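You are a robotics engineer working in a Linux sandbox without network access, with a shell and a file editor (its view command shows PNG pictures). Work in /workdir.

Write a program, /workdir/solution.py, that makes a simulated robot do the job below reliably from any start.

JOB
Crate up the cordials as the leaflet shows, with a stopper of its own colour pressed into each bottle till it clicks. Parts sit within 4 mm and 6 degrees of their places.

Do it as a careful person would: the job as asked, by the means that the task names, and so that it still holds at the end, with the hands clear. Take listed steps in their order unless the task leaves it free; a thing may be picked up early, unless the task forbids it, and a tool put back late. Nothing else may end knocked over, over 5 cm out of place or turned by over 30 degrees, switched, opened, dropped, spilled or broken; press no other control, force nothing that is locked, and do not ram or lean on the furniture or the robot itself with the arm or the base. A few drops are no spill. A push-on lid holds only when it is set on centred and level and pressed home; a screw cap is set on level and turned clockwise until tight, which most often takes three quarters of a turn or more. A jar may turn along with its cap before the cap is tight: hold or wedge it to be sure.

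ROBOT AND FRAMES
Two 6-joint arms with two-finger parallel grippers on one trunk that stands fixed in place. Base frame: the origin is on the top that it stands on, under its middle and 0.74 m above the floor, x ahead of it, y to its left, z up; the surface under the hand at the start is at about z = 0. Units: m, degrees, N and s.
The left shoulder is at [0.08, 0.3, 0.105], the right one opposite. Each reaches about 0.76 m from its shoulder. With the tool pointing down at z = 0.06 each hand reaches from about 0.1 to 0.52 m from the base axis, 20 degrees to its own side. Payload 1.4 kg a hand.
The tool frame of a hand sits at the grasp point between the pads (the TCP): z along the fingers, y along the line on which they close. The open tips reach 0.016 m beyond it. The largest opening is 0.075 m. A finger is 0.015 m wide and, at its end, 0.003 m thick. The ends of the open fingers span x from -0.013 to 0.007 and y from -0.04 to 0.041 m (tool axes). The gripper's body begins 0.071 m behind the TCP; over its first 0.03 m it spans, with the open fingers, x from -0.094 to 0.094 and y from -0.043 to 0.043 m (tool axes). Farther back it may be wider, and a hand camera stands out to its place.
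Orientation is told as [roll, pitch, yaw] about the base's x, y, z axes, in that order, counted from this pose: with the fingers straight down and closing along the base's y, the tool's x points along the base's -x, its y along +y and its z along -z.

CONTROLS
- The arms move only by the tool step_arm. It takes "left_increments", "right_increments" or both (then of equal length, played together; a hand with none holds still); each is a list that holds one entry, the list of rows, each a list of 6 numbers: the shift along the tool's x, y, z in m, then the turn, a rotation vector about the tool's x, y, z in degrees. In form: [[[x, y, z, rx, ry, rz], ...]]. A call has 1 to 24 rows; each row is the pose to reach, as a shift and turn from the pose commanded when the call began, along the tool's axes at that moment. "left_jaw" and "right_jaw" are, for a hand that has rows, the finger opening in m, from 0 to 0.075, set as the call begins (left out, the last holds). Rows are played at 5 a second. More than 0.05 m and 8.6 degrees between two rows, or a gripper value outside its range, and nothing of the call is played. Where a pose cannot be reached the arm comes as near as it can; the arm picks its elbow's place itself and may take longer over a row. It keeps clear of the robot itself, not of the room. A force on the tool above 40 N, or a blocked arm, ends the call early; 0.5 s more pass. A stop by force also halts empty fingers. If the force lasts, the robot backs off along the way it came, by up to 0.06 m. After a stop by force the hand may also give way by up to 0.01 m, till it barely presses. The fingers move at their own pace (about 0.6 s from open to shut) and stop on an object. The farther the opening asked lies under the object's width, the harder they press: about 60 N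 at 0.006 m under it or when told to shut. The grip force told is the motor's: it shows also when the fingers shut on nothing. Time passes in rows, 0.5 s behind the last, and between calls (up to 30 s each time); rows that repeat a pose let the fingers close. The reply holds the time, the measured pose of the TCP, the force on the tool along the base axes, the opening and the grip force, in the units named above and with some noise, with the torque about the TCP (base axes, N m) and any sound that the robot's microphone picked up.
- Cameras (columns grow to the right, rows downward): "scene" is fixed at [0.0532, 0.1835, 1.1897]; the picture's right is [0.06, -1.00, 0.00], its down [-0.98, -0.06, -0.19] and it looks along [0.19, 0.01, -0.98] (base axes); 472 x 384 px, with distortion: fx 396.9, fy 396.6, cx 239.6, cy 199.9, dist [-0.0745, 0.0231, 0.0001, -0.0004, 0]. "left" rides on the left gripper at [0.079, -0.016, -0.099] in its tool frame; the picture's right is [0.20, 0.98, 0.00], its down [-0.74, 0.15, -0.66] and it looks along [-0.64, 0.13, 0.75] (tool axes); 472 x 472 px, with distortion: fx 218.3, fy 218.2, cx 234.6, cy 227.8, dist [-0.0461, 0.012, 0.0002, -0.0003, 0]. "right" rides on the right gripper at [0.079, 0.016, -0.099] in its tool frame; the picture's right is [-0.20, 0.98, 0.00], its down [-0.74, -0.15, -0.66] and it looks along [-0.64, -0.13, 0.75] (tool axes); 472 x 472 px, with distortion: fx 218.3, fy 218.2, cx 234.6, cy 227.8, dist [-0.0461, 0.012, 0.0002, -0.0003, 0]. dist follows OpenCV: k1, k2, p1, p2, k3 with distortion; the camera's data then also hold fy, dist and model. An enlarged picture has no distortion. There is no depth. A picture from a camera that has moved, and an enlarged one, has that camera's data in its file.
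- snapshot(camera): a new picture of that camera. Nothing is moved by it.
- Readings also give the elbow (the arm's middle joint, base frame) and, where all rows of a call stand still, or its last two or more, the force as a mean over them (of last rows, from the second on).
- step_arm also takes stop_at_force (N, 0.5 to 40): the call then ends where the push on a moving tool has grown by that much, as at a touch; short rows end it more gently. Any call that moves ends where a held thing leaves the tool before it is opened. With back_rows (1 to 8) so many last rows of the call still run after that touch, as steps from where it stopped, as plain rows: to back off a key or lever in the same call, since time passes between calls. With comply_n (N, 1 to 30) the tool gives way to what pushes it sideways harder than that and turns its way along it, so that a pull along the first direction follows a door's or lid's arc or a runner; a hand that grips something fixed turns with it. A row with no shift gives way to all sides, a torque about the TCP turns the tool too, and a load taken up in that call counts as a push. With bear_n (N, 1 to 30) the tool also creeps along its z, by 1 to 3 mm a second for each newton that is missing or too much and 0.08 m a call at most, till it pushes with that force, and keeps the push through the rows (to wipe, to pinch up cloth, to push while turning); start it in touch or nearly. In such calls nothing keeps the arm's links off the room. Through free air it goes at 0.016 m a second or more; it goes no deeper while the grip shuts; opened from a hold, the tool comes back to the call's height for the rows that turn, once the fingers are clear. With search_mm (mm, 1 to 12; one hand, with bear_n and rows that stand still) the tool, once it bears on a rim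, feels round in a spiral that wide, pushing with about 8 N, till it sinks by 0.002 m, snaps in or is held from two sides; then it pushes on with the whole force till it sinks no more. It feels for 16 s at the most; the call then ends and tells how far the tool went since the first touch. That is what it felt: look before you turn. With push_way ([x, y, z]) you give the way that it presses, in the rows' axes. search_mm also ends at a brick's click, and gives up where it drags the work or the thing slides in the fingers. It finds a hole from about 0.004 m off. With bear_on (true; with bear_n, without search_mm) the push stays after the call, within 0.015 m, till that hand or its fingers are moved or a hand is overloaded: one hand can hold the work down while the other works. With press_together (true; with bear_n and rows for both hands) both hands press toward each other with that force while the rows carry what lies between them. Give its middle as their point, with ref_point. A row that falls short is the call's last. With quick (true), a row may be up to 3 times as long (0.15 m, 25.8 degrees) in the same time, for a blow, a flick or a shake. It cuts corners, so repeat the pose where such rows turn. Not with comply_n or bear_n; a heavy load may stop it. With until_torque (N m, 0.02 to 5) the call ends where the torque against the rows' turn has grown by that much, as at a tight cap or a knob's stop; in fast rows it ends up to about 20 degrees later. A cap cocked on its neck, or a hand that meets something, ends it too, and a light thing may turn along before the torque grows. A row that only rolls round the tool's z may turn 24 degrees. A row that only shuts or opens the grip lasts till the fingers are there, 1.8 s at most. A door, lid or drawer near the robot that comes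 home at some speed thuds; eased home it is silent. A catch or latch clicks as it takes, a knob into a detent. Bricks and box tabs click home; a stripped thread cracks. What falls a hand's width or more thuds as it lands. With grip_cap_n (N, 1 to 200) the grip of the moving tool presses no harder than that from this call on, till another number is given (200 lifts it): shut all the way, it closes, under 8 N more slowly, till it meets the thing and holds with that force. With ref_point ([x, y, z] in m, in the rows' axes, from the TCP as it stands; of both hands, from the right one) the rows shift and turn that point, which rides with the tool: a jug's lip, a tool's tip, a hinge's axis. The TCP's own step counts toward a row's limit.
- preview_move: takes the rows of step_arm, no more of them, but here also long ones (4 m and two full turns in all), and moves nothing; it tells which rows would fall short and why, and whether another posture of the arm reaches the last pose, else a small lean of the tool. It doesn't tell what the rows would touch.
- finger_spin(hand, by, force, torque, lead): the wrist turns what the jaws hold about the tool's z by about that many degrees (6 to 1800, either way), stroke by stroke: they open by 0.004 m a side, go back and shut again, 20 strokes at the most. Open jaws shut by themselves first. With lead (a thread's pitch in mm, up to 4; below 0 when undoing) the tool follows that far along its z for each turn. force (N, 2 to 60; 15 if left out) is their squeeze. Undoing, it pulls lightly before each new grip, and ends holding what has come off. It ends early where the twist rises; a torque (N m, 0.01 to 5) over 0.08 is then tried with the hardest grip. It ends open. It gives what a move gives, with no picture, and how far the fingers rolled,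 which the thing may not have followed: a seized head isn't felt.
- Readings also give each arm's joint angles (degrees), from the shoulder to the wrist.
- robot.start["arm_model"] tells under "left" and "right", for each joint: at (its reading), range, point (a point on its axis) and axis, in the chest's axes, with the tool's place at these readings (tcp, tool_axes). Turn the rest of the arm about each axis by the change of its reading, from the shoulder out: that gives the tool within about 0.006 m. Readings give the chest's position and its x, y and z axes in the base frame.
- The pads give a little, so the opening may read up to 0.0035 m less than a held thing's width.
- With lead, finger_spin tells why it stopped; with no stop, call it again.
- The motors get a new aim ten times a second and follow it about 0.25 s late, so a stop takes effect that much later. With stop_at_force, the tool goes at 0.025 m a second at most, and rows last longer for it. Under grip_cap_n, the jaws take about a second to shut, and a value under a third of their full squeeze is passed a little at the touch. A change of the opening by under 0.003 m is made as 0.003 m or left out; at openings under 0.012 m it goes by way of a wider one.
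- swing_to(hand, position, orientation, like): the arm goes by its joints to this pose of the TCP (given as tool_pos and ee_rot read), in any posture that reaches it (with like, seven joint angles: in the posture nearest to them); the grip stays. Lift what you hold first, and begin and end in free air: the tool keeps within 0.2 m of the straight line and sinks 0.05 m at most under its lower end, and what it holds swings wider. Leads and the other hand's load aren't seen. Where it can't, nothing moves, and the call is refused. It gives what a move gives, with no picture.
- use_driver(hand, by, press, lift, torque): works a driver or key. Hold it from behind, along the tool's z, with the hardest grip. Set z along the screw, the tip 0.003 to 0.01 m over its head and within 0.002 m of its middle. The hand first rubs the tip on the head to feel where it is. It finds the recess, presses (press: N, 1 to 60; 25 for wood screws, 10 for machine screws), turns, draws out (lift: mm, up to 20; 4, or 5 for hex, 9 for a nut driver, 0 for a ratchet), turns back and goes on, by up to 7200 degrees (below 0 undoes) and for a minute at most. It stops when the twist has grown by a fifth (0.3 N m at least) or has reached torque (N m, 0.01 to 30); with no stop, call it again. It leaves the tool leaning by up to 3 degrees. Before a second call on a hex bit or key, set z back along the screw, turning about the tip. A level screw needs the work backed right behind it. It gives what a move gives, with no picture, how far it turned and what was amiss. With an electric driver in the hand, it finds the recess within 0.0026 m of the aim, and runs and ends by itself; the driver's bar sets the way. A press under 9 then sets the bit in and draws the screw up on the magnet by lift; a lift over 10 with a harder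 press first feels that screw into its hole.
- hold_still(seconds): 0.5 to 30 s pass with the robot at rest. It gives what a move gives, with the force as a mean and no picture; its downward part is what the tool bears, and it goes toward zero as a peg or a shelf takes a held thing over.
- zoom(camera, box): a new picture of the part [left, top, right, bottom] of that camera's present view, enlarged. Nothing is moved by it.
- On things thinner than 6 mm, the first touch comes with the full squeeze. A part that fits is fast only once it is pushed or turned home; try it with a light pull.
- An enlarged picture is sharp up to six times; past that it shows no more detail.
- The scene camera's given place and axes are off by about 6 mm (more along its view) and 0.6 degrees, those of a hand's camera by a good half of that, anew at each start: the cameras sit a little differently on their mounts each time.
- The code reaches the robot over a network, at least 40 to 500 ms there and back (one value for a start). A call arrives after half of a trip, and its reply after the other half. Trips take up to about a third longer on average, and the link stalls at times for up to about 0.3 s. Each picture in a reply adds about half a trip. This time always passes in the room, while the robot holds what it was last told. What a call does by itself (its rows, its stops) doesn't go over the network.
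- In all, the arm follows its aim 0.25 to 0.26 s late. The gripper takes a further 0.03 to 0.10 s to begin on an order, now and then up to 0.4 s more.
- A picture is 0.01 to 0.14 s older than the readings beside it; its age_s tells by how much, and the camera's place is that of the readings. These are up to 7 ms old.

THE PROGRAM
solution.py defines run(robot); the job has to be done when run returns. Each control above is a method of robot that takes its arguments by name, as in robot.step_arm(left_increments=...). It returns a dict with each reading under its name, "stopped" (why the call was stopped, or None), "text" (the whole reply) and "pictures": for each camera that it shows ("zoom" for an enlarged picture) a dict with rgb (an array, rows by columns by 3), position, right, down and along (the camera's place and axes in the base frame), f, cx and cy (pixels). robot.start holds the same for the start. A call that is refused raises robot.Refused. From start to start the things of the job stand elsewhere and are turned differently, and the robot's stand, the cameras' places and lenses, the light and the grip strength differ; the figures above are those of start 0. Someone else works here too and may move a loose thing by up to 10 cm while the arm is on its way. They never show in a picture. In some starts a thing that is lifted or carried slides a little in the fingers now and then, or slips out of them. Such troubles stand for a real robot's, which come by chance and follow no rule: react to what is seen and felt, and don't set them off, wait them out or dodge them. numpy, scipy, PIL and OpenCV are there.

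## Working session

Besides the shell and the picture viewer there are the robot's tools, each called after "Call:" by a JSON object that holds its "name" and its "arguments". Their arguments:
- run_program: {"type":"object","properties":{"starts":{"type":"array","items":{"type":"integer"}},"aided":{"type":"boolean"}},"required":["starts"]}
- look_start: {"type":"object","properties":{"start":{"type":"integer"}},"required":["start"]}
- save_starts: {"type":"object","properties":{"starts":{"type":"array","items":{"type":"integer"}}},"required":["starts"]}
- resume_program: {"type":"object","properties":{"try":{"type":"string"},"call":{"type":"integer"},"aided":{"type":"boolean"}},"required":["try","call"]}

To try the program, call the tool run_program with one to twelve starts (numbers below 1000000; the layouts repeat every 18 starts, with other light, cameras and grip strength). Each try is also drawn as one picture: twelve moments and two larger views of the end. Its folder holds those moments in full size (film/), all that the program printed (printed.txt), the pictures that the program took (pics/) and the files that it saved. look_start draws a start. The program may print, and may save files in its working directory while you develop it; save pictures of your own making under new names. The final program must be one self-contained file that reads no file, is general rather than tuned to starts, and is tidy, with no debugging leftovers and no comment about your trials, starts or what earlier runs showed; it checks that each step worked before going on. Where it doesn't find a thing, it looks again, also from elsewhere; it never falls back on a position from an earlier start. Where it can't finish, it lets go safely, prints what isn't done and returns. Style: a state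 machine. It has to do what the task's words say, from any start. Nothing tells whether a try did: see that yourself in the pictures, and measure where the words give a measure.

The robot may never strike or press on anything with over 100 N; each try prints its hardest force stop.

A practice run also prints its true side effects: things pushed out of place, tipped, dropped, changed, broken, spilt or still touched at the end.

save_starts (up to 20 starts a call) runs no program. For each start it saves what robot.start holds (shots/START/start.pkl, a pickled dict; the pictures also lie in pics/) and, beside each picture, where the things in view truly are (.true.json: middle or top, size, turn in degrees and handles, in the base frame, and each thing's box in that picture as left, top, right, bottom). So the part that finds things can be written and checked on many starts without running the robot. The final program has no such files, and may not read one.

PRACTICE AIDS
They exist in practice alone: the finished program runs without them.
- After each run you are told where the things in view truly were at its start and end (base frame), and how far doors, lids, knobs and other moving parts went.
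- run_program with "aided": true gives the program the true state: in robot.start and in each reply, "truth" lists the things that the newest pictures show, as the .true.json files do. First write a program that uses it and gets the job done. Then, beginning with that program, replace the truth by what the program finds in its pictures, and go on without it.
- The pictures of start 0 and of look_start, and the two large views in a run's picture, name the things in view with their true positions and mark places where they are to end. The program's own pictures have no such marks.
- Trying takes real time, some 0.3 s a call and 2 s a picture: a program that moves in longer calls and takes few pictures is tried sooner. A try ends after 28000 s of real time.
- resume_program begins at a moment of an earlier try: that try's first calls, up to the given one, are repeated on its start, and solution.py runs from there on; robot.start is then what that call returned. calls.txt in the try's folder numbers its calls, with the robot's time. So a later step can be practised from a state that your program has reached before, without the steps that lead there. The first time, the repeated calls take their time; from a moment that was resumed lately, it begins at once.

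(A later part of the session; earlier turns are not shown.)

```bash
cd /workdir && wc -l src/*.py && cat src/job.py
```

```text
   188 src/belief.py
   134 src/geom.py
   429 src/job.py
   117 src/kin.py
    33 src/kin0.py
    17 src/lab.py
   293 src/look.py
   170 src/plan.py
   197 src/rig.py
   282 src/shapes.py
   139 src/space.py
   327 src/survey.py
   212 src/vision.py
  2538 total
from plan import *

# ---------------------------------------------------------------- the job


class Place(Spot):
    """Where a part belongs, and the part once it is there."""

    def __init__(self, kind, flavour, local, bearer, entries):
        super().__init__(local, bearer, entries)
        self.kind, self.flavour, self.thing, self.reseats = kind, flavour, None, 0
        self.name = f"{flavour} {kind}" if flavour else kind

    def seats(self, thing):
        """Whether a thing is seen to sit in this place."""
        T, leeway = inv(self.pose) @ thing.pose, 1 + 0.3 * self.reseats
        shift = apply(T, UP * thing.shape.height / 2) - UP * thing.shape.height / 2
        return norm(shift[:2]) < 0.004 * leeway and shift[2] < 0.003 * leeway and tilt_of(T) < 5 * DEG


class Job:
    """The state machine: each state does one step, checks it, and returns the next state."""
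    MOST_TROUBLES, MOST_LEGS = 9, 80
    MOST_PUSH = {"long divider": 9, "short divider": 9, "bottle": 5, "stopper": 5}
    SNAP_PUSH = 36

    def __init__(self, robot):
        self.rig = Rig(robot)
        self.survey, self.pilot = Survey(self.rig), Pilot(self.rig)
        self.lookout = Lookout(self.rig, self.pilot, self.survey)
        self.crate, self.crate_home = self.survey.crate, None
        self.stages, self.leg, self.legs, self.troubles = [], None, 0, 0

    def run(self):
        state = self.prepare
        while state:
            try:
                state = state()
            except Trouble as trouble:
                print(f"Trouble: {trouble}.")
                self.troubles += 1
                state = self.recover if self.troubles < self.MOST_TROUBLES else self.give_up

    # -- getting to know the table

    def prepare(self):
        for arm in self.rig.arms.values():
            self.pilot.rise(arm)
        return self.search

    def search(self):
        crate_sought = not self.crate.found
        self.lookout.hunt()
        if crate_sought and self.crate.found:
            self.crate_home = self.crate.pose
            self.stages = self.stages or self.lay_out()
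        missing = [thing.name for thing in self.survey.missing() if thing.kind != "stopper"]
        if missing:
            raise Trouble("not found: " + ", ".join(missing))
        if self.leg and self.leg.arm.load:
            Planner(self.rig, self.leg.thing).redirect(self.leg, [self.leg.target])
            self.post_other_arm(self.leg.arm.joints)
            return self.carry
        return self.choose

    def lay_out(self):
        """The places in the leaflet's order. The row that is farther from the nearer arm is the back row."""
        crate = self.crate
        foot = min((arm.foot.value[:3, 3] for arm in self.rig.arms.values()), key=lambda p: norm(p - crate.middle))
        far_x, far_y = np.where(apply(inv(crate.pose), foot)[:2] > 0, -1, 1)
        wall, slot = Crate.height - Crate.floor, Divider.height - Divider.slot_end
        stages = [[Place("long divider", None, pose(UP * Crate.floor), crate, (wall,))],
                  [Place("short divider", None, flat_pose(side * Crate.row, 0, np.pi / 2, Crate.floor), crate,
                         (Divider.height, wall, slot)) for side in (far_x, -far_x)]]
        for row in (far_y, -far_y):
            stages.append([Place("bottle", ("apple", "rhubarb", "plum")[k * row],
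                                 pose((k * Crate.pitch, row * Crate.row, Crate.floor)), crate, (Divider.height, wall))
                           for k in (far_x, 0, -far_x)])
        return stages + [[Place("stopper", cell.flavour, pose(UP * 0.1505), None, (Stopper.plug,))
                          for cell in stages[2] + stages[3]]]

    def places(self):
        return [place for stage in self.stages for place in stage]

    # -- choosing the next move

    def candidates(self, place):
        """The parts that may go into a place: one that is there already, else all of its kind that are left."""
        used = [other.thing for other in self.places()]
        things = [thing for thing in self.rig.known() if thing.name == place.name and thing not in used]
        return [thing for thing in things if norm((thing.pose - place.pose)[:3, 3]) < 0.025] or things

    def best_legs(self, place):
        """Legs for this place and for the next one of its kind, with the parts shared out in the cheapest way."""
        places = [place] + [other for other in self.places() if other.name == place.name and other is not place and not other.thing]
        planners = [Planner(self.rig, thing) for thing in self.candidates(place)]
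        legs = [[planner.first_leg(goal) for goal in places[:len(planners)]] for planner in planners]
        choices = [[row[0]] + other[1:] for row, other in zip(legs, legs[::-1])]
        return min(choices, key=lambda choice: (choice[0] is None, sum(leg.price if leg else 30 for leg in choice)), default=[None])

    def packed_bottles(self):
        """Stand-ins for the bottles as they will be in the crate."""
        return [(Bottle(cell.flavour), cell.pose) for cell in self.stages[2] + self.stages[3]]

    def hemmed_stoppers(self):
        """The stoppers beside the crate, with the price of taking each now and once the bottles are in."""
        for stopper in self.survey.stoppers:
            if stopper.known and stopper.bearer is None and norm(stopper.middle - self.crate.middle) < 0.2:
                planners = Planner(self.rig, stopper), Planner(self.rig, stopper, self.packed_bottles())
                yield stopper, *(min(planner.table(spot_of(stopper)).min(), 30) for planner in planners)

    def rescue_leg(self):
        """A leg that takes a stopper out into the open, before the bottles would bar the way to it."""
        for stopper, now, later in self.hemmed_stoppers():
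            if later > now + 4:
                planner, packed = Planner(self.rig, stopper), Planner(self.rig, stopper, self.packed_bottles())
                spots = planner.free_spots(12, stopper.shape.rests[:1])
                spots.sort(key=lambda spot: spot.price + packed.table(spot).min() + planner.table(spot).min())
                return next(filter(None, map(planner.first_leg, spots[:3])), None)
        return None

    def crate_leg(self):
        """A short pull on the crate that brings the dividers' places and the stoppers within easy reach."""
        crate, now = self.crate, self.crate.pose
        places = {place.name: place for place in self.stages[0] + self.stages[1] if not place.thing}.values()

        def price(T):
            crate.place.value = T
            prices = [leg.price if leg else 30 for place in places for leg in self.best_legs(place)]
            prices += [min(early + 4, later) for _, early, later in self.hemmed_stoppers()]
            crate.place.value = now
            return sum(max(price - 3, 0) for price in prices)

        least, best, planner = price(now) - 2.5, None, Planner(self.rig, crate)
        shifts = np.r_[np.zeros((1, 3)), circle(0.037, 0, np.radians([180, 135, -135, 90, -90, 0])),
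                       circle(0.024, 0, np.radians([0, 90, 180, 270]))]
        for T in [pose(shift) @ self.crate_home @ turn(2, yaw * DEG) for yaw in (0, 12, -12, 23, -23) for shift in shifts]:
            way = [now @ twist(untwist(inv(now) @ T) * share) for share in (0.35, 0.7, 1)]
            if least > 0 and min(map(planner.room, way)) > min(0.012, planner.room(now) - 0.002):
                cost = price(T)
                leg = planner.first_leg(Spot(T)) if cost < least else None
                if leg and cost + max(leg.price - 4, 0) < least:
                    least, best = cost + max(leg.price - 4, 0) - 0.3, leg
        return best

    def choose(self):
        for cell, mouth in zip(self.stages[2] + self.stages[3], self.stages[4]):
            mouth.bearer = cell.thing
        wanting = next(filter(None, ([place for place in stage if not place.thing] for stage in self.stages)), None)
        self.leg, self.legs = None, self.legs + 1
        if not wanting:
            return self.inspect
        if self.legs > self.MOST_LEGS:
            return self.give_up
        if "divider" in wanting[0].kind:
            self.leg = self.crate_leg()
        if wanting[0].kind != "stopper":
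            self.leg = self.leg or self.rescue_leg()
        for place in wanting:
            self.leg = self.leg or self.best_legs(place)[0]
        if not self.leg:
            for thing in self.candidates(wanting[0]):
                if thing.bearer is None:
                    self.survey.lose(thing)
            raise Trouble(f"no way to bring a {wanting[0].name} to its place")
        return self.approach

    # -- taking a thing

    def taking_pose(self, height=0.0):
        return lifted(self.leg.thing.pose @ self.leg.taking @ self.leg.hold.tool, height)

    def setting_pose(self, height=0.0):
        leg = self.leg
        tool = inv(leg.thing.place.value) if leg.arm.load else leg.hold.tool
        return lifted(leg.target.pose @ leg.setting @ tool, height)

    def target_points(self):
        target, reach = self.leg.target, 0.02 if self.leg.thing.kind == "stopper" else 0.04
        return apply(target.pose, corners((-reach, reach), (-reach, reach), target.rise + np.array([-reach, reach]) / 2))

    def post_other_arm(self, *postures):
        """Has the other arm watch the target, clear of these postures and of the way on from the last of them."""
        leg, arm = self.leg, self.leg.arm
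        goal = arm.posture_for(self.setting_pose(leg.target.rise))
        busy = np.r_[postures, np.linspace(postures[-1], goal, 5)]
        self.lookout.stand_by(self.rig.other(arm), busy, self.target_points(), sample_points(leg.thing))

    def approach(self):
        leg, arm = self.leg, self.leg.arm
        hover = arm.posture_for(self.taking_pose(HOVER))
        over = self.pilot.overhead(arm, hover)
        self.post_other_arm(arm.joints, over, hover)
        self.pilot.fly(arm, over, leg.hold.opening)
        if not self.lookout.all_in_place(("scene", arm.hand)):
            return self.search
        if self.has_moved():
            return self.choose
        self.pilot.go(arm, hover)
        return self.reach

    def has_moved(self):
        """Whether the thing is no longer as the leg was planned for."""
        change = untwist(inv(self.leg.planned) @ self.leg.thing.pose)
        return norm(change[:3]) > 0.012 or norm(change[3:]) > 12 * DEG

    def reach(self):
        """From just above the thing, makes sure of it and puts the fingers round it."""
        arm, thing = self.leg.arm, self.leg.thing
        if sum(self.lookout.look([thing], (arm.hand, "scene"), thorough=True)[thing]) <= 0:
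            self.survey.lose(thing.root)
            raise Trouble(f"the {thing.name} is not where it was")
        if self.has_moved():
            return self.choose
        arm.settle(self.taking_pose(HOVER), tolerance=0.002)
        arm.glide(self.taking_pose(), 0.008)
        if sum(self.lookout.look([thing], (arm.hand,))[thing]) < 0 or norm(arm.miss(self.taking_pose(), UP * 0)) > 0.015:
            raise Trouble(f"the {thing.name} is not between the fingers")
        arm.settle(self.taking_pose(), tolerance=0.001)
        if norm(arm.miss(self.taking_pose(), UP * 0)) > 0.006:
            raise Trouble(f"the fingers do not get round the {thing.name}")
        return self.grasp

    def grasp(self):
        arm, thing, hold = self.leg.arm, self.leg.thing, self.leg.hold
        pads = pose(apply(inv(hold.tool), hold.point))
        off = untwist(inv(arm.pose @ pads) @ self.taking_pose() @ pads) * [1, 0, 1, 0, 1, 0]
        arm.grip(0.0)
        if abs(arm.jaw - hold.width + 0.001) > min(0.005, 0.45 * hold.width):
            raise Trouble(f"the fingers did not close on the {thing.name}")
        thing.put(arm.pose @ pads @ twist(off) @ inv(pads) @ inv(hold.tool),
                  spread([0.0015, 0.0003, 0.0015], np.radians([0.7, 2, 0.7])), arm, arm.pose @ pads)
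        arm.load, arm.held_width, self.rig.heard = thing, arm.jaw, ""
        return self.draw if thing is self.crate else self.lift

    def draw(self):
        """Draws the crate over the table."""
        arm, rim = self.leg.arm, apply(self.crate.place.value, corners((-0.09, 0.09), (0,), (Crate.height,)))
        for _ in range(3):
            arm.glide(self.setting_pose(), 0.006)
            self.lookout.look([self.crate], (arm.hand, "scene"))
            if norm(arm.miss(self.setting_pose(), rim)).max() < 0.004:
                break
        self.leg.target = Spot(flat_pose(*self.crate.pose[:2, 3], yaw_of(self.crate.pose)))
        return self.release

    def lift(self):
        """Lifts the held thing clear of the spot that it is at, and checks how it is held."""
        leg, arm, thing = self.leg, self.leg.arm, self.leg.thing
        spot = min((leg.source, leg.target), key=lambda spot: norm((spot.pose - thing.pose)[:2, 3]))
        lack = (spot.pose - thing.pose)[2, 3] + spot.rise + 0.006
        arm.glide(lifted(arm.pose, np.clip(lack, 0.002, 0.1)), 0.008, push=0, learn=0)
        if sum(self.lookout.look([thing], (arm.hand, "scene"))[thing]) < 0:
            raise Trouble(f"the {thing.name} is not seen in the fingers")
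        return self.carry if self.lookout.all_in_place(("scene",)) and self.crate.found else self.search

    # -- setting a thing down

    def carry(self):
        leg, arm = self.leg, self.leg.arm
        planner, shape = Planner(self.rig, leg.thing), leg.thing.shape
        if leg.failures < 3:
            planner.redirect(leg, [leg.target])
        else:
            planner.redirect(leg, [leg.source] + planner.free_spots(24, shape.rests[:2]))
        postures = self.pilot.space(arm).solve(self.setting_pose(leg.target.rise + np.array([0.012, 0.006, 0])))
        self.pilot.go(arm, postures[np.isnan(postures[:, 0]).argmin()])
        return self.align

    def key_points(self):
        """The points of the held thing that have to be in line, in the tool's frame."""
        half = getattr(self.leg.thing.shape, "half", 0.0)
        return apply(self.leg.thing.place.value, [(-half, 0, 0), (half, 0, 0)])

    def height(self):
        """How far the held thing is above its target."""
        return self.leg.arm.miss(self.setting_pose(), self.key_points())[:, 2].mean()

    def align(self):
        """Measures the held thing against its target, and corrects till it is right above it."""
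        leg, arm, bearer = self.leg, self.leg.arm, self.leg.target.bearer
        if not self.lookout.all_in_place(("scene",) if bearer else ("scene", arm.hand)):
            return self.search
        for _ in range(4):
            X = np.r_[sample_points(leg.thing), self.target_points()]
            verdicts = self.lookout.look([leg.thing] + [bearer] * bool(bearer), (arm.hand, OTHER[arm.hand], "scene"), X)
            if bearer and sum(verdicts[bearer]) + sum(verdicts[bearer.root]) < 0:
                self.survey.lose(bearer.root)
                return self.search
            miss = arm.miss(self.setting_pose(leg.target.rise), self.key_points())
            if norm(miss[:, :2]).max() > 0.025:
                raise Trouble(f"the {leg.thing.name} is far off its target")
            arm.settle(self.setting_pose(leg.target.rise), self.key_points())
            if norm(miss).max() < 0.003:
                break
        return self.lower

    def lower(self):
        """Lowers the held thing step by step. Where it is held up, it is by turns pushed a little and aimed anew."""
        leg, arm, points = self.leg, self.leg.arm, self.key_points()
        wanted = lowest = self.height()
        tries, aside = 0, np.eye(4)
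        for _ in range(45):
            height, off = self.height(), norm(arm.miss(aside @ self.setting_pose(), points)[:, :2].mean(0))
            lowest, tries = (height, 0) if height < lowest - 0.005 else (lowest, tries)
            if tries > 6 or height < -0.008:
                break
            if height - wanted < 0.005:
                wanted = min(wanted, height + 0.002)
                entry = max(entry for entry in (*leg.target.entries, 0.0, -1.0) if entry - 0.004 < wanted)
                wanted = max(wanted - 0.024, min(entry + 0.003, wanted - 0.005)) if entry >= 0 else wanted - 0.005
                arm.glide(aside @ self.setting_pose(wanted), 0.006, learn=0.5 * (wanted > leg.target.entries[0]), push=0)
            elif height < 0.007:
                arm.glide(self.setting_pose(height - 0.002), learn=0, push=5)
                return self.press if leg.target.in_neck and leg.finishes else self.release
            elif arm.push == 0 and off < 0.0025:
                wanted = height - 0.007
                arm.glide(aside @ self.setting_pose(wanted), 0.006, learn=0, push=min(1 + 1.5 * tries, self.MOST_PUSH[leg.thing.kind]))
            else:
                wanted, tries = height + 0.005, tries + 1
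                aside = pose(circle(0.002 * (tries > 1), 0, np.array([2.4 * tries]))[0])
                arm.glide(aside @ self.setting_pose(wanted), learn=0, push=0)
                arm.settle(aside @ self.setting_pose(wanted), points, 0.001)
                wanted = self.height()
        raise Trouble(f"the {leg.thing.name} does not go into its place")

    def press(self):
        """Presses a stopper harder and harder till it snaps in."""
        arm, T = self.leg.arm, self.setting_pose(self.height())
        try:
            for push in np.arange(8, self.SNAP_PUSH + 1, 2.0):
                if not self.rig.heard:
                    arm.glide(T, learn=0, push=push)
        except Trouble:
            if arm.lost_load:
                raise
        return self.release

    def release(self):
        leg, arm, thing = self.leg, self.leg.arm, self.leg.thing
        arm.let_go(leg.hold.opening)
        thing.bearer = leg.target.bearer
        self.survey.suppose(thing, leg.target.pose @ leg.setting, 0.6)
        arm.glide(lifted(arm.pose, HOVER), 0.01, learn=0)
        return self.verify

    def verify(self):
        arm, thing, target = self.leg.arm, self.leg.thing, self.leg.target
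        if sum(self.lookout.look([thing], (arm.hand, OTHER[arm.hand], "scene"), thorough=True)[thing]) < 0:
            self.survey.lose(thing)
            raise Trouble(f"the {thing.name} is not seen where it was set down")
        if isinstance(target, Place) and self.leg.finishes:
            if thing.kind == "stopper" and not self.rig.heard:
                raise Trouble(f"the {thing.name} did not click")
            if thing.kind != "stopper" and not target.seats(thing):
                target.reseats += 1
                raise Trouble(f"the {thing.name} does not sit right")
            target.thing, self.troubles = thing, 0
        return self.choose

    # -- when a step has failed

    def recover(self):
        """Goes on with what is still held, else frees the hand."""
        leg = self.leg
        if leg is None:
            return self.search
        arm, leg.failures = leg.arm, leg.failures + 1
        if arm.load and not arm.lost_load and arm.load is not self.crate:
            return self.lift
        dropped = arm.load
        if dropped:
            self.survey.lose(dropped)
        arm.let_go(max(leg.hold.opening, arm.jaw))
        self.pilot.climb(arm)
        if dropped:
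            return self.trace
        return self.search if self.survey.missing() else self.choose

    def trace(self):
        """Looks whether what has slipped out came down on the leg's target or source."""
        leg, thing = self.leg, self.leg.thing
        for spot, turned in ((leg.target, leg.setting), (leg.source, leg.taking)):
            if spot.bearer:
                thing.bearer = spot.bearer
                self.survey.suppose(thing, spot.pose @ turned, 1)
                if sum(self.lookout.look([thing], CAMERAS)[thing]) > 0:
                    return self.choose
                thing.bearer, thing.found = None, False
        return self.search

    # -- the end

    def withdraw(self):
        for arm in self.rig.arms.values():
            self.pilot.fly(arm, HOME + np.eye(6)[0] * SIDE[arm.hand] * 15 * DEG)

    def inspect(self):
        self.withdraw()
        verdicts = self.lookout.look([place.thing for place in self.places()], CAMERAS)
        for place in self.places():
            if sum(verdicts[place.thing]) < 0:
                place.thing = None
        return self.report

    def give_up(self):
        """Sets down what is held right where it is, and takes the hands away."""
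        try:
            for arm in self.rig.arms.values():
                wanted = arm.pose
                while arm.load and not arm.lost_load and (arm.pose - wanted)[2, 3] < 0.007:
                    wanted = lifted(wanted, -0.005)
                    arm.glide(wanted, learn=0, push=0)
                if arm.load:
                    self.survey.lose(arm.load)
                    arm.let_go(self.leg.hold.opening)
                    self.pilot.rise(arm)
            self.withdraw()
        except Trouble as trouble:
            print(f"Trouble: {trouble}.")
        return self.report

    def report(self):
        undone = [place.name for place in self.places() if not place.thing] if self.stages else ["everything"]
        print("Not done: " + ", ".join(undone) + "." if undone else "The crate is packed and all bottles are stoppered.")


def run(robot):
    Job(robot).run()
```

```bash
cd /workdir && cat src/plan.py && cat src/rig.py
```

```text
from look import *

# ---------------------------------------------------------------- choosing how to move a thing

HOVER = 0.035


class Hold:
    """A way to hold a thing: a point of it, which lies so far down the pads, and the lean of the tool against it."""

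    def __init__(self, point, depth, lean, width, gap, price=0.0, heading=0):
        self.point, self.width, self.opening = np.array(point, float), width, min(width + 2 * gap, 0.075)
        self.tool = tool_pose(point, heading * DEG, lean * DEG) @ pose((-PAD_MIDDLE, 0, -depth))
        self.price, self.presses = price + (min(abs(lean), 60) / 45) ** 2, abs(lean) < 46


def holds_for(thing):
    """The holds of a thing, and the turns about its own z that leave it the same."""
    shape, leans = thing.shape, (-40, -25, -12, 0, 10, 20, 28, 36, 44, 52, 60)
    if isinstance(shape, Crate):
        walls = [((0, s * 0.061, 0.074), 0.008, 0) for s in (-1, 1)]
        walls += [((s * 0.0915, y, 0.074), 0.01, 90) for s in (-1, 1) for y in (-0.028, 0.028)]
        return [Hold(point, -0.002, lean, width, 0.01, 0, heading + flip)
                for point, width, heading in walls for flip in (0, 180) for lean in leans], np.zeros(1)
    if isinstance(shape, Divider):
        places = (0, -0.058, 0.058) if shape.half > 0.07 else (-0.022, 0.022, -0.034, 0.034)
        return [Hold((x, 0, shape.height - down), 0, lean, 0.004, 0.009, 12 * abs(x))
                for x in places for down in (0.006, 0.02) for lean in leans], np.array([0, np.pi])
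    if isinstance(shape, Bottle):
        holds = [Hold((0, 0, 0.153), 0, lean, 0.028, 0.014) for lean in leans + (70, 80)]
        holds += [Hold((0, 0, 0.085), 0.002, lean, 0.052, 0.012, 1) for lean in (-75, 55, 64, 73, 90, 105, 120)]
    else:
        holds = []
        for lean in leans + (-55, -70, -90, -110, 70, 80, 90, 102, 115, 128, 145, 180, -135):
            drop = (0.007 * np.cos(lean * DEG) + (FINGER_SIDES - PAD_MIDDLE) * np.sin(lean * DEG)).max()
            height = shape.plug + 0.0005 + drop if abs(lean) <= 60 else 0.022
            holds.append(Hold((0, 0, height), FINGER_END - 0.007, lean, 0.03, 0.011))
    return holds, np.arange(36) * np.pi / 18


class Spot:
    """A pose for a thing, counted from what bears it there. On its way down the thing meets guides at the entries."""

    def __init__(self, local, bearer=None, entries=(0.014,), price=0.0):
        self.local, self.bearer, self.entries, self.price = local, bearer, entries, price
        self.rise = entries[0] + 0.006

    @property
    def pose(self):
        return self.bearer.pose @ self.local if self.bearer else self.local

    @property
    def in_neck(self):
        return self.bearer is not None and self.bearer.kind == "bottle"


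def spot_of(thing):
    """The spot where a thing is now."""
    in_crate = thing.bearer is not None and thing.bearer.kind == "crate"
    return Spot(thing.place.value, thing.bearer, (Divider.height if in_crate else 0.015,))


class Leg:
    """One arm takes a thing from one spot to another. At each, the hold is turned about the thing's z."""

    def __init__(self, thing, way, source, target, turns, price):
        self.thing, (self.arm, self.hold), self.source, self.target = thing, way, source, target
        self.taking, self.setting, self.price = *turn(2, turns), price
        self.planned, self.failures = source.pose, 0

    @property
    def finishes(self):
        """A stopper that is held at a steep lean is only set in. It is pressed in a second leg."""
        return not self.target.in_neck or self.hold.presses or self.source.in_neck


class Planner:
    """Finds the cheapest chain of legs that brings a thing to its goal, by way of free spots on the table."""
    LEG_PRICE = 3.0

    def __init__(self, rig, thing, to_come=()):
        self.rig, self.thing = rig, thing
        self.holds, self.spins = holds_for(thing)
        self.others = [other for other in rig.known() if not other.rides_on(thing)]
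        self.spaces = {arm: Space(arm, self.others, rig.fixed_balls(arm), rig.FAR_X) for arm in rig.arms.values()}
        for space in self.spaces.values():
            space.obstacles += to_come

    @cached_property
    def ways(self):
        return [(arm, hold) for arm in self.spaces for hold in self.holds if self.fits(arm, hold)]

    def fits(self, arm, hold):
        """Whether the hand, but for its fingers, keeps off the thing that it holds, and all of it off what rides on that."""
        balls = moved_balls(self.thing.pose @ hold.tool, hand_balls(arm.hand, hold.opening))
        palm = balls[:len(PALM_BALLS) + len(CAMERA_BALLS)]
        return all(part.gap(palm if part is self.thing else balls) > 0.003
                   for part in self.rig.known() if part.rides_on(self.thing))

    def prices(self, arm, hold, spot):
        """The price of having the tool at a spot, for each turn of the hold about the thing."""
        space, tools = self.spaces[arm], spot.pose @ turn(2, self.spins) @ hold.tool
        again = self.LEG_PRICE * (1 + (self.thing.bearer is spot.bearer)) * (spot.in_neck and not hold.presses)
        Q = space.solve(lifted(tools[:, None], np.array([0, 0.3, 1]) * max(spot.rise, HOVER)))
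        prices, ok = np.full(len(tools), np.inf), ~np.isnan(Q).any((1, 2))
        if ok.any():
            Q = Q[ok]
            room = space.clearance(Q.reshape(-1, 6), hand_balls(arm.hand, hold.opening)).reshape(-1, 3).min(1)
            strain = (np.maximum(1 - space.slack(Q).min(1) / (12 * DEG), 0) ** 2
                      + np.maximum(1 - stretch(Q).min(1) / (35 * DEG), 0) ** 2)
            awkward = 0.5 * Q[:, 0, 4] ** 2 + 0.1 * Q[:, 0, 5] ** 2
            prices[ok] = np.where(room > 0.001, 4 * np.maximum(1 - room / 0.014, 0) ** 2 + 4 * strain + awkward, np.inf)
        return prices + again

    def table(self, spot):
        """Prices for each way of holding (rows) and each turn (columns)."""
        return np.array([self.prices(*way, spot) for way in self.ways])

    def room(self, T):
        """How near the thing would come to any other at this pose."""
        balls = moved_balls(T, self.thing.shape.balls)
        return min(other.gap(balls) for other in self.others)

    def free_spots(self, count, rests):
        """Spots on the table with room about them."""
        rng, spots = self.rig.rng, []
        for _ in range(40 * count if rests else 0):
            T = flat_pose(rng.uniform(0.14, 0.52), rng.uniform(-0.5, 0.5), rng.uniform(-np.pi, np.pi))
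            T = T @ rests[len(spots) % len(rests)]
            room = self.room(T)
            inside = any(other.kind in ("crate", "rack") and norm((other.pose - T)[:2, 3]) < 0.1 for other in self.others)
            if room > 0.025 and not inside:
                spots.append(Spot(T, price=self.LEG_PRICE + 2 * max(1 - room / 0.07, 0)))
            if len(spots) == count:
                break
        return spots

    def first_leg(self, goal):
        """The first leg of the cheapest chain, or None. Its price is that of the whole chain."""
        source, spots, tables = spot_of(self.thing), [goal], [self.table(goal)]
        if np.isinf(tables[0]).all():
            return None
        start, own = self.table(source), np.array([hold.price for _, hold in self.ways])
        rests = self.thing.shape.rests[:2 if source.pose[2, 2] < 0.9 else 1]
        for batch in range(5):
            least = np.array([table.min(1) for table in tables])
            onward = np.r_[0, np.full(len(spots) - 1, np.inf)]
            for _ in range(3):
                by_way = (least + onward[:, None]).min(0) + own
                onward[1:] = (least + by_way).min(1)[1:] + [spot.price for spot in spots[1:]]
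            totals = start.min(1) + own + least + onward[:, None]
            if totals.min() < 5 + 3 * batch or not rests or np.isinf(start).all():
                break
            more = self.free_spots(12, rests)
            spots, tables = spots + more, tables + [self.table(spot) for spot in more]
        if np.isinf(totals.min()):
            return None
        k, way = np.unravel_index(totals.argmin(), totals.shape)
        turns = self.spins[[start[way].argmin(), tables[k][way].argmin()]]
        return Leg(self.thing, self.ways[way], source, spots[k], turns, totals.min())

    def redirect(self, leg, spots):
        """Aims a leg at the cheapest of these spots, for the thing as it truly lies in the fingers."""
        hold = copy(leg.hold)
        hold.tool = inv(self.thing.place.value)
        prices = np.array([self.prices(leg.arm, hold, spot) + spot.price for spot in spots])
        if np.isinf(prices).all():
            raise Trouble(f"the {self.thing.name} can't be set down as it is held")
        k, spin = np.unravel_index(prices.argmin(), prices.shape)
        leg.target, leg.setting = spots[k], turn(2, self.spins[spin])
from space import *

# ---------------------------------------------------------------- driving the arms


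class Trouble(Exception):
    """A step did not work as meant."""


class Drive(Arm):
    """Moves an arm. A joint trails its aim by its friction, so the aim runs that far ahead of where it should be."""
    FRICTION = np.radians([0.14, 0.18, 0.26, 0.15, 0.24, 0.22])
    FRICTION_PER_TORQUE = np.radians([0, 0.05, 0.05, 0.24, 0.24, 0.24])
    STIFFNESS = np.array([80, 80, 80, 10, 10, 10.0])

    def __init__(self, rig, hand):
        super().__init__(rig.belief, hand, rig.robot.start)
        self.rig, self.aim, self.way, self.bias = rig, self.reading.copy(), np.zeros(6), np.zeros(6)
        self.held_width = 0.0

    def read(self, reply):
        T = pose(reply[self.hand + "_tool_pos"], from_rpy(reply[self.hand + "_ee_rot"]))
        q = inverse(self.nominal_foot, T)
        if np.isnan(q).any():
            q = np.radians((np.delete(reply[self.hand + "_joint angles"], 2) - READING_ZERO) * READING_SIGN[self.hand])
        self.take_reading(q)
        self.jaw = reply[self.hand + "_grip_width"]

    @property
    def lost_load(self):
        return self.load is not None and self.jaw < 0.45 * self.held_width

    def sag(self, q):
        """How far the aim must lie off a reading to bear the load and to push."""
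        return -self.load_torques(link_frames(self.nominal_foot, q + self.zero.value)) / self.STIFFNESS

    def send(self, aims, jaw=None):
        """Plays one row for each aim."""
        while len(aims):
            poses = inv(forward(self.nominal_foot, self.aim)) @ forward(self.nominal_foot, np.array(aims[:24]))
            rows = [untwist(T) for T in poses]
            count = next((k for k, row in enumerate(rows) if norm(row[3:]) > 2.4), len(rows))
            rows = [[float(v) for v in np.r_[row[:3], row[3:] / DEG]] for row in rows[:count]]
            grip = {} if jaw is None else {self.hand + "_jaw": float(jaw)}
            for aim in aims[:count]:
                rest = aims[count - 1] - aim
                self.trail = np.where(np.abs(rest) > 1.5 * DEG, np.sign(rest), self.trail)
            reply = self.rig.call("step_arm", **{self.hand + "_increments": [rows]}, **grip)
            self.aim, aims, jaw = aims[count - 1], aims[count:], None
            if reply["stopped"] or "out of reach" in reply["text"]:
                self.regain()
                raise Trouble(f"the {self.hand} arm was stopped")
            if self.lost_load:
                raise Trouble(f"the {self.load.name} has slipped out")

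    def regain(self):
        """Makes the aim known again after a stop, by sending the arm to where it is."""
        self.aim, self.way, self.bias, self.push = self.reading, np.zeros(6), np.zeros(6), 0.0
        aim = np.clip(self.reading + self.sag(self.reading) * (not self.lost_load), LOWEST, HIGHEST)
        T, like = forward(self.nominal_foot, aim), aim / DEG * READING_SIGN[self.hand] + READING_ZERO
        self.rig.call("swing_to", hand=self.hand, position=[float(v) for v in T[:3, 3]], orientation=to_rpy(T[:3, :3]),
                      like=[float(v) for v in np.insert(like, 2, 0)])
        self.aim = aim

    def follow(self, path, stride=0.035, jaw=None, learn=0.5, push=None):
        """Goes along a path of true postures, gently at both ends, while the downward push changes to a new value."""
        push = self.push if push is None else push
        lengths = np.r_[0, np.cumsum(np.maximum(travel(np.diff(path, axis=0)), 1e-9))]
        count = int(np.ceil(max(lengths[-1] / stride + 0.5, abs(push - self.push) / 3)))
        shares = np.convolve(np.ones(count), [0.25, 0.5, 0.25]) if count > 1 else np.array([0.7, 0.3])
        marks = np.unique(np.r_[np.cumsum(shares) / shares.sum() * lengths[-1], lengths[1:-1]])
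        postures = np.array([np.interp(marks, lengths, joint) for joint in np.transpose(path)]).T
        aims, last = [], self.reading
        for joints, self.push in zip(postures, np.interp(marks, lengths[[0, -1]], [self.push, push])):
            q = self.unbent(joints)
            moves = np.abs(q - last) > 0.04 * DEG
            self.way, last = np.where(moves, np.sign(q - last), self.way), np.where(moves, q, last)
            friction = self.FRICTION + self.FRICTION_PER_TORQUE * np.abs(self.torques(q))
            aims.append(np.clip(q + self.sag(q) + self.bias + self.way * friction, LOWEST, HIGHEST))
        aims, self.push = self.within_row_limits(aims), push
        self.send(aims + aims[-1:], jaw)
        self.bias = self.bias + learn * np.clip(q - self.reading, -0.7 * DEG, 0.7 * DEG)

    def within_row_limits(self, aims):
        rows, last = [], self.aim
        for aim in aims:
            step = untwist(inv(forward(self.nominal_foot, last)) @ forward(self.nominal_foot, aim))
            rows += list(np.linspace(last, aim, int(max(norm(step[:3]) / 0.045, norm(step[3:]) / (7.5 * DEG))) + 2)[1:])
            last = aim
        return rows

    def posture_for(self, T):
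        return inverse(self.foot.value, T @ inv(self.wobble.value))

    def glide(self, T, stride=0.012, **options):
        """Takes the tool along a straight line to a pose."""
        start = self.pose
        step = untwist(inv(start) @ T)
        shares = np.linspace(0, 1, int(norm(step[:3]) / 0.02) + 2)
        path = self.posture_for(start @ np.array([twist(step * share) for share in shares]))
        if np.isnan(path).any():
            raise Trouble(f"the {self.hand} arm is too short")
        self.follow(path, stride, **options)

    def miss(self, T, points):
        """How far points that ride on the tool are from where they would be with the tool at T."""
        return apply(self.pose, points) - apply(T, points)

    def settle(self, T, points=np.zeros((1, 3)), tolerance=0.0008):
        """Corrects the aim till these points on the tool are where they should be. Height counts for less."""
        for _ in range(5):
            if norm(self.miss(T, points) * [1, 1, 0.4]).max() < tolerance:
                break
            self.glide(T)

    def grip(self, jaw):
        self.send([self.aim] * 5, jaw)

    def let_go(self, jaw):
        """Opens the fingers, once what they hold bears its own weight."""
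        if self.load and not self.lost_load:
            self.glide(self.pose, learn=0, push=9.81 * self.load.shape.mass)
        self.load, self.push = None, 0.0
        self.grip(jaw)

    def on_tool(self, jaw=0.0):
        """Balls of the hand, as open as it is or is to be, and of what it holds."""
        balls = hand_balls(self.hand, max(jaw, self.jaw))
        return np.r_[balls, moved_balls(self.load.place.value, self.load.shape.balls)] if self.load else balls


class Rig:
    """The robot: both arms, the cameras, and the things that they have found."""
    FAR_X = 0.78

    def __init__(self, robot):
        self.robot, self.belief, self.rng = robot, Belief(), np.random.default_rng(0)
        self.arms = {hand: Drive(self, hand) for hand in HANDS}
        self.lenses = {name: View(robot.start["pictures"][name], None) for name in CAMERAS}
        self.scene = Estimate(self.belief, camera_pose(robot.start["pictures"]["scene"]),
                              np.array([0.006, 0.006, 0.01, 0.011, 0.011, 0.011]))
        for name, lens in self.lenses.items():
            lens.rgb, lens.camera = None, self.arms[name].camera if name in HANDS else self.scene.mounted
        self.things, self.heard, self.woods = [], "", {}

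    def call(self, name, **arguments):
        try:
            reply = getattr(self.robot, name)(**arguments)
        except self.robot.Refused as refusal:
            raise Trouble(f"{name} was refused: {refusal}") from refusal
        if "left_tool_pos" in reply:
            for arm in self.arms.values():
                arm.read(reply)
        self.heard += str(reply.get("heard") or "")
        return reply

    def balls(self):
        return np.concatenate([arm.balls() for arm in self.arms.values()] + [STAND_BALLS])

    def fixed_balls(self, arm):
        """The parts of the robot that are in an arm's way wherever the other arm is."""
        return np.r_[STAND_BALLS, self.other(arm).balls()[:len(LINK_BALLS[0])]]

    def other(self, arm):
        return self.arms[OTHER[arm.hand]]

    def known(self):
        return [thing for thing in self.things if thing.known]

    def picture(self, name, middle=None, half=None):
        """A view from a camera: whole, or enlarged about a pixel."""
        lens = self.lenses[name]
        if middle is None:
            picture = self.call("snapshot", camera=name)["pictures"][name]
        else:
            half = np.clip(half, lens.size[0] / 12, lens.size[0] / 2) * lens.size / lens.size[0]
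            middle = np.clip(middle, half, lens.size - half)
            frame = [int(round(v)) for v in np.r_[middle - half, middle + half]]
            picture = self.call("zoom", camera=name, box=frame)["pictures"]["zoom"]
        if name in HANDS:
            arm = self.arms[name]
            q = inverse(arm.nominal_foot, camera_pose(picture) @ inv(arm.nominal_mount))
            arm.take_reading(np.where(np.isnan(q), arm.reading, q))
        return View(picture, lens.camera)

    def picture_of(self, name, points):
        """A view from a camera, enlarged to just hold these points."""
        lens = self.lenses[name]
        uv = np.clip(lens.pixels(points), 0, lens.size)
        least = lens.size[0] / 2 * lens.focal[0] / norm(points.mean(0) - lens.camera()[0][:3, 3]) / 4000
        half = max(((uv.max(0) - uv.min(0)) * lens.size[0] / lens.size).max() / 2 + 4, least)
        return self.picture(name) if half > lens.size[0] * 0.42 else self.picture(name, (uv.max(0) + uv.min(0)) / 2, half)

    def fit(self, view, wanted=None, search=True):
        wanted = wanted or [thing for thing in self.known() if thing.kind not in ("leaflet", "rack")]
        outlines = fit_view(self.belief, view, wanted, self.known(), self.balls, self.rng, search)
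        return {outline.thing: outline for outline in outlines}
```

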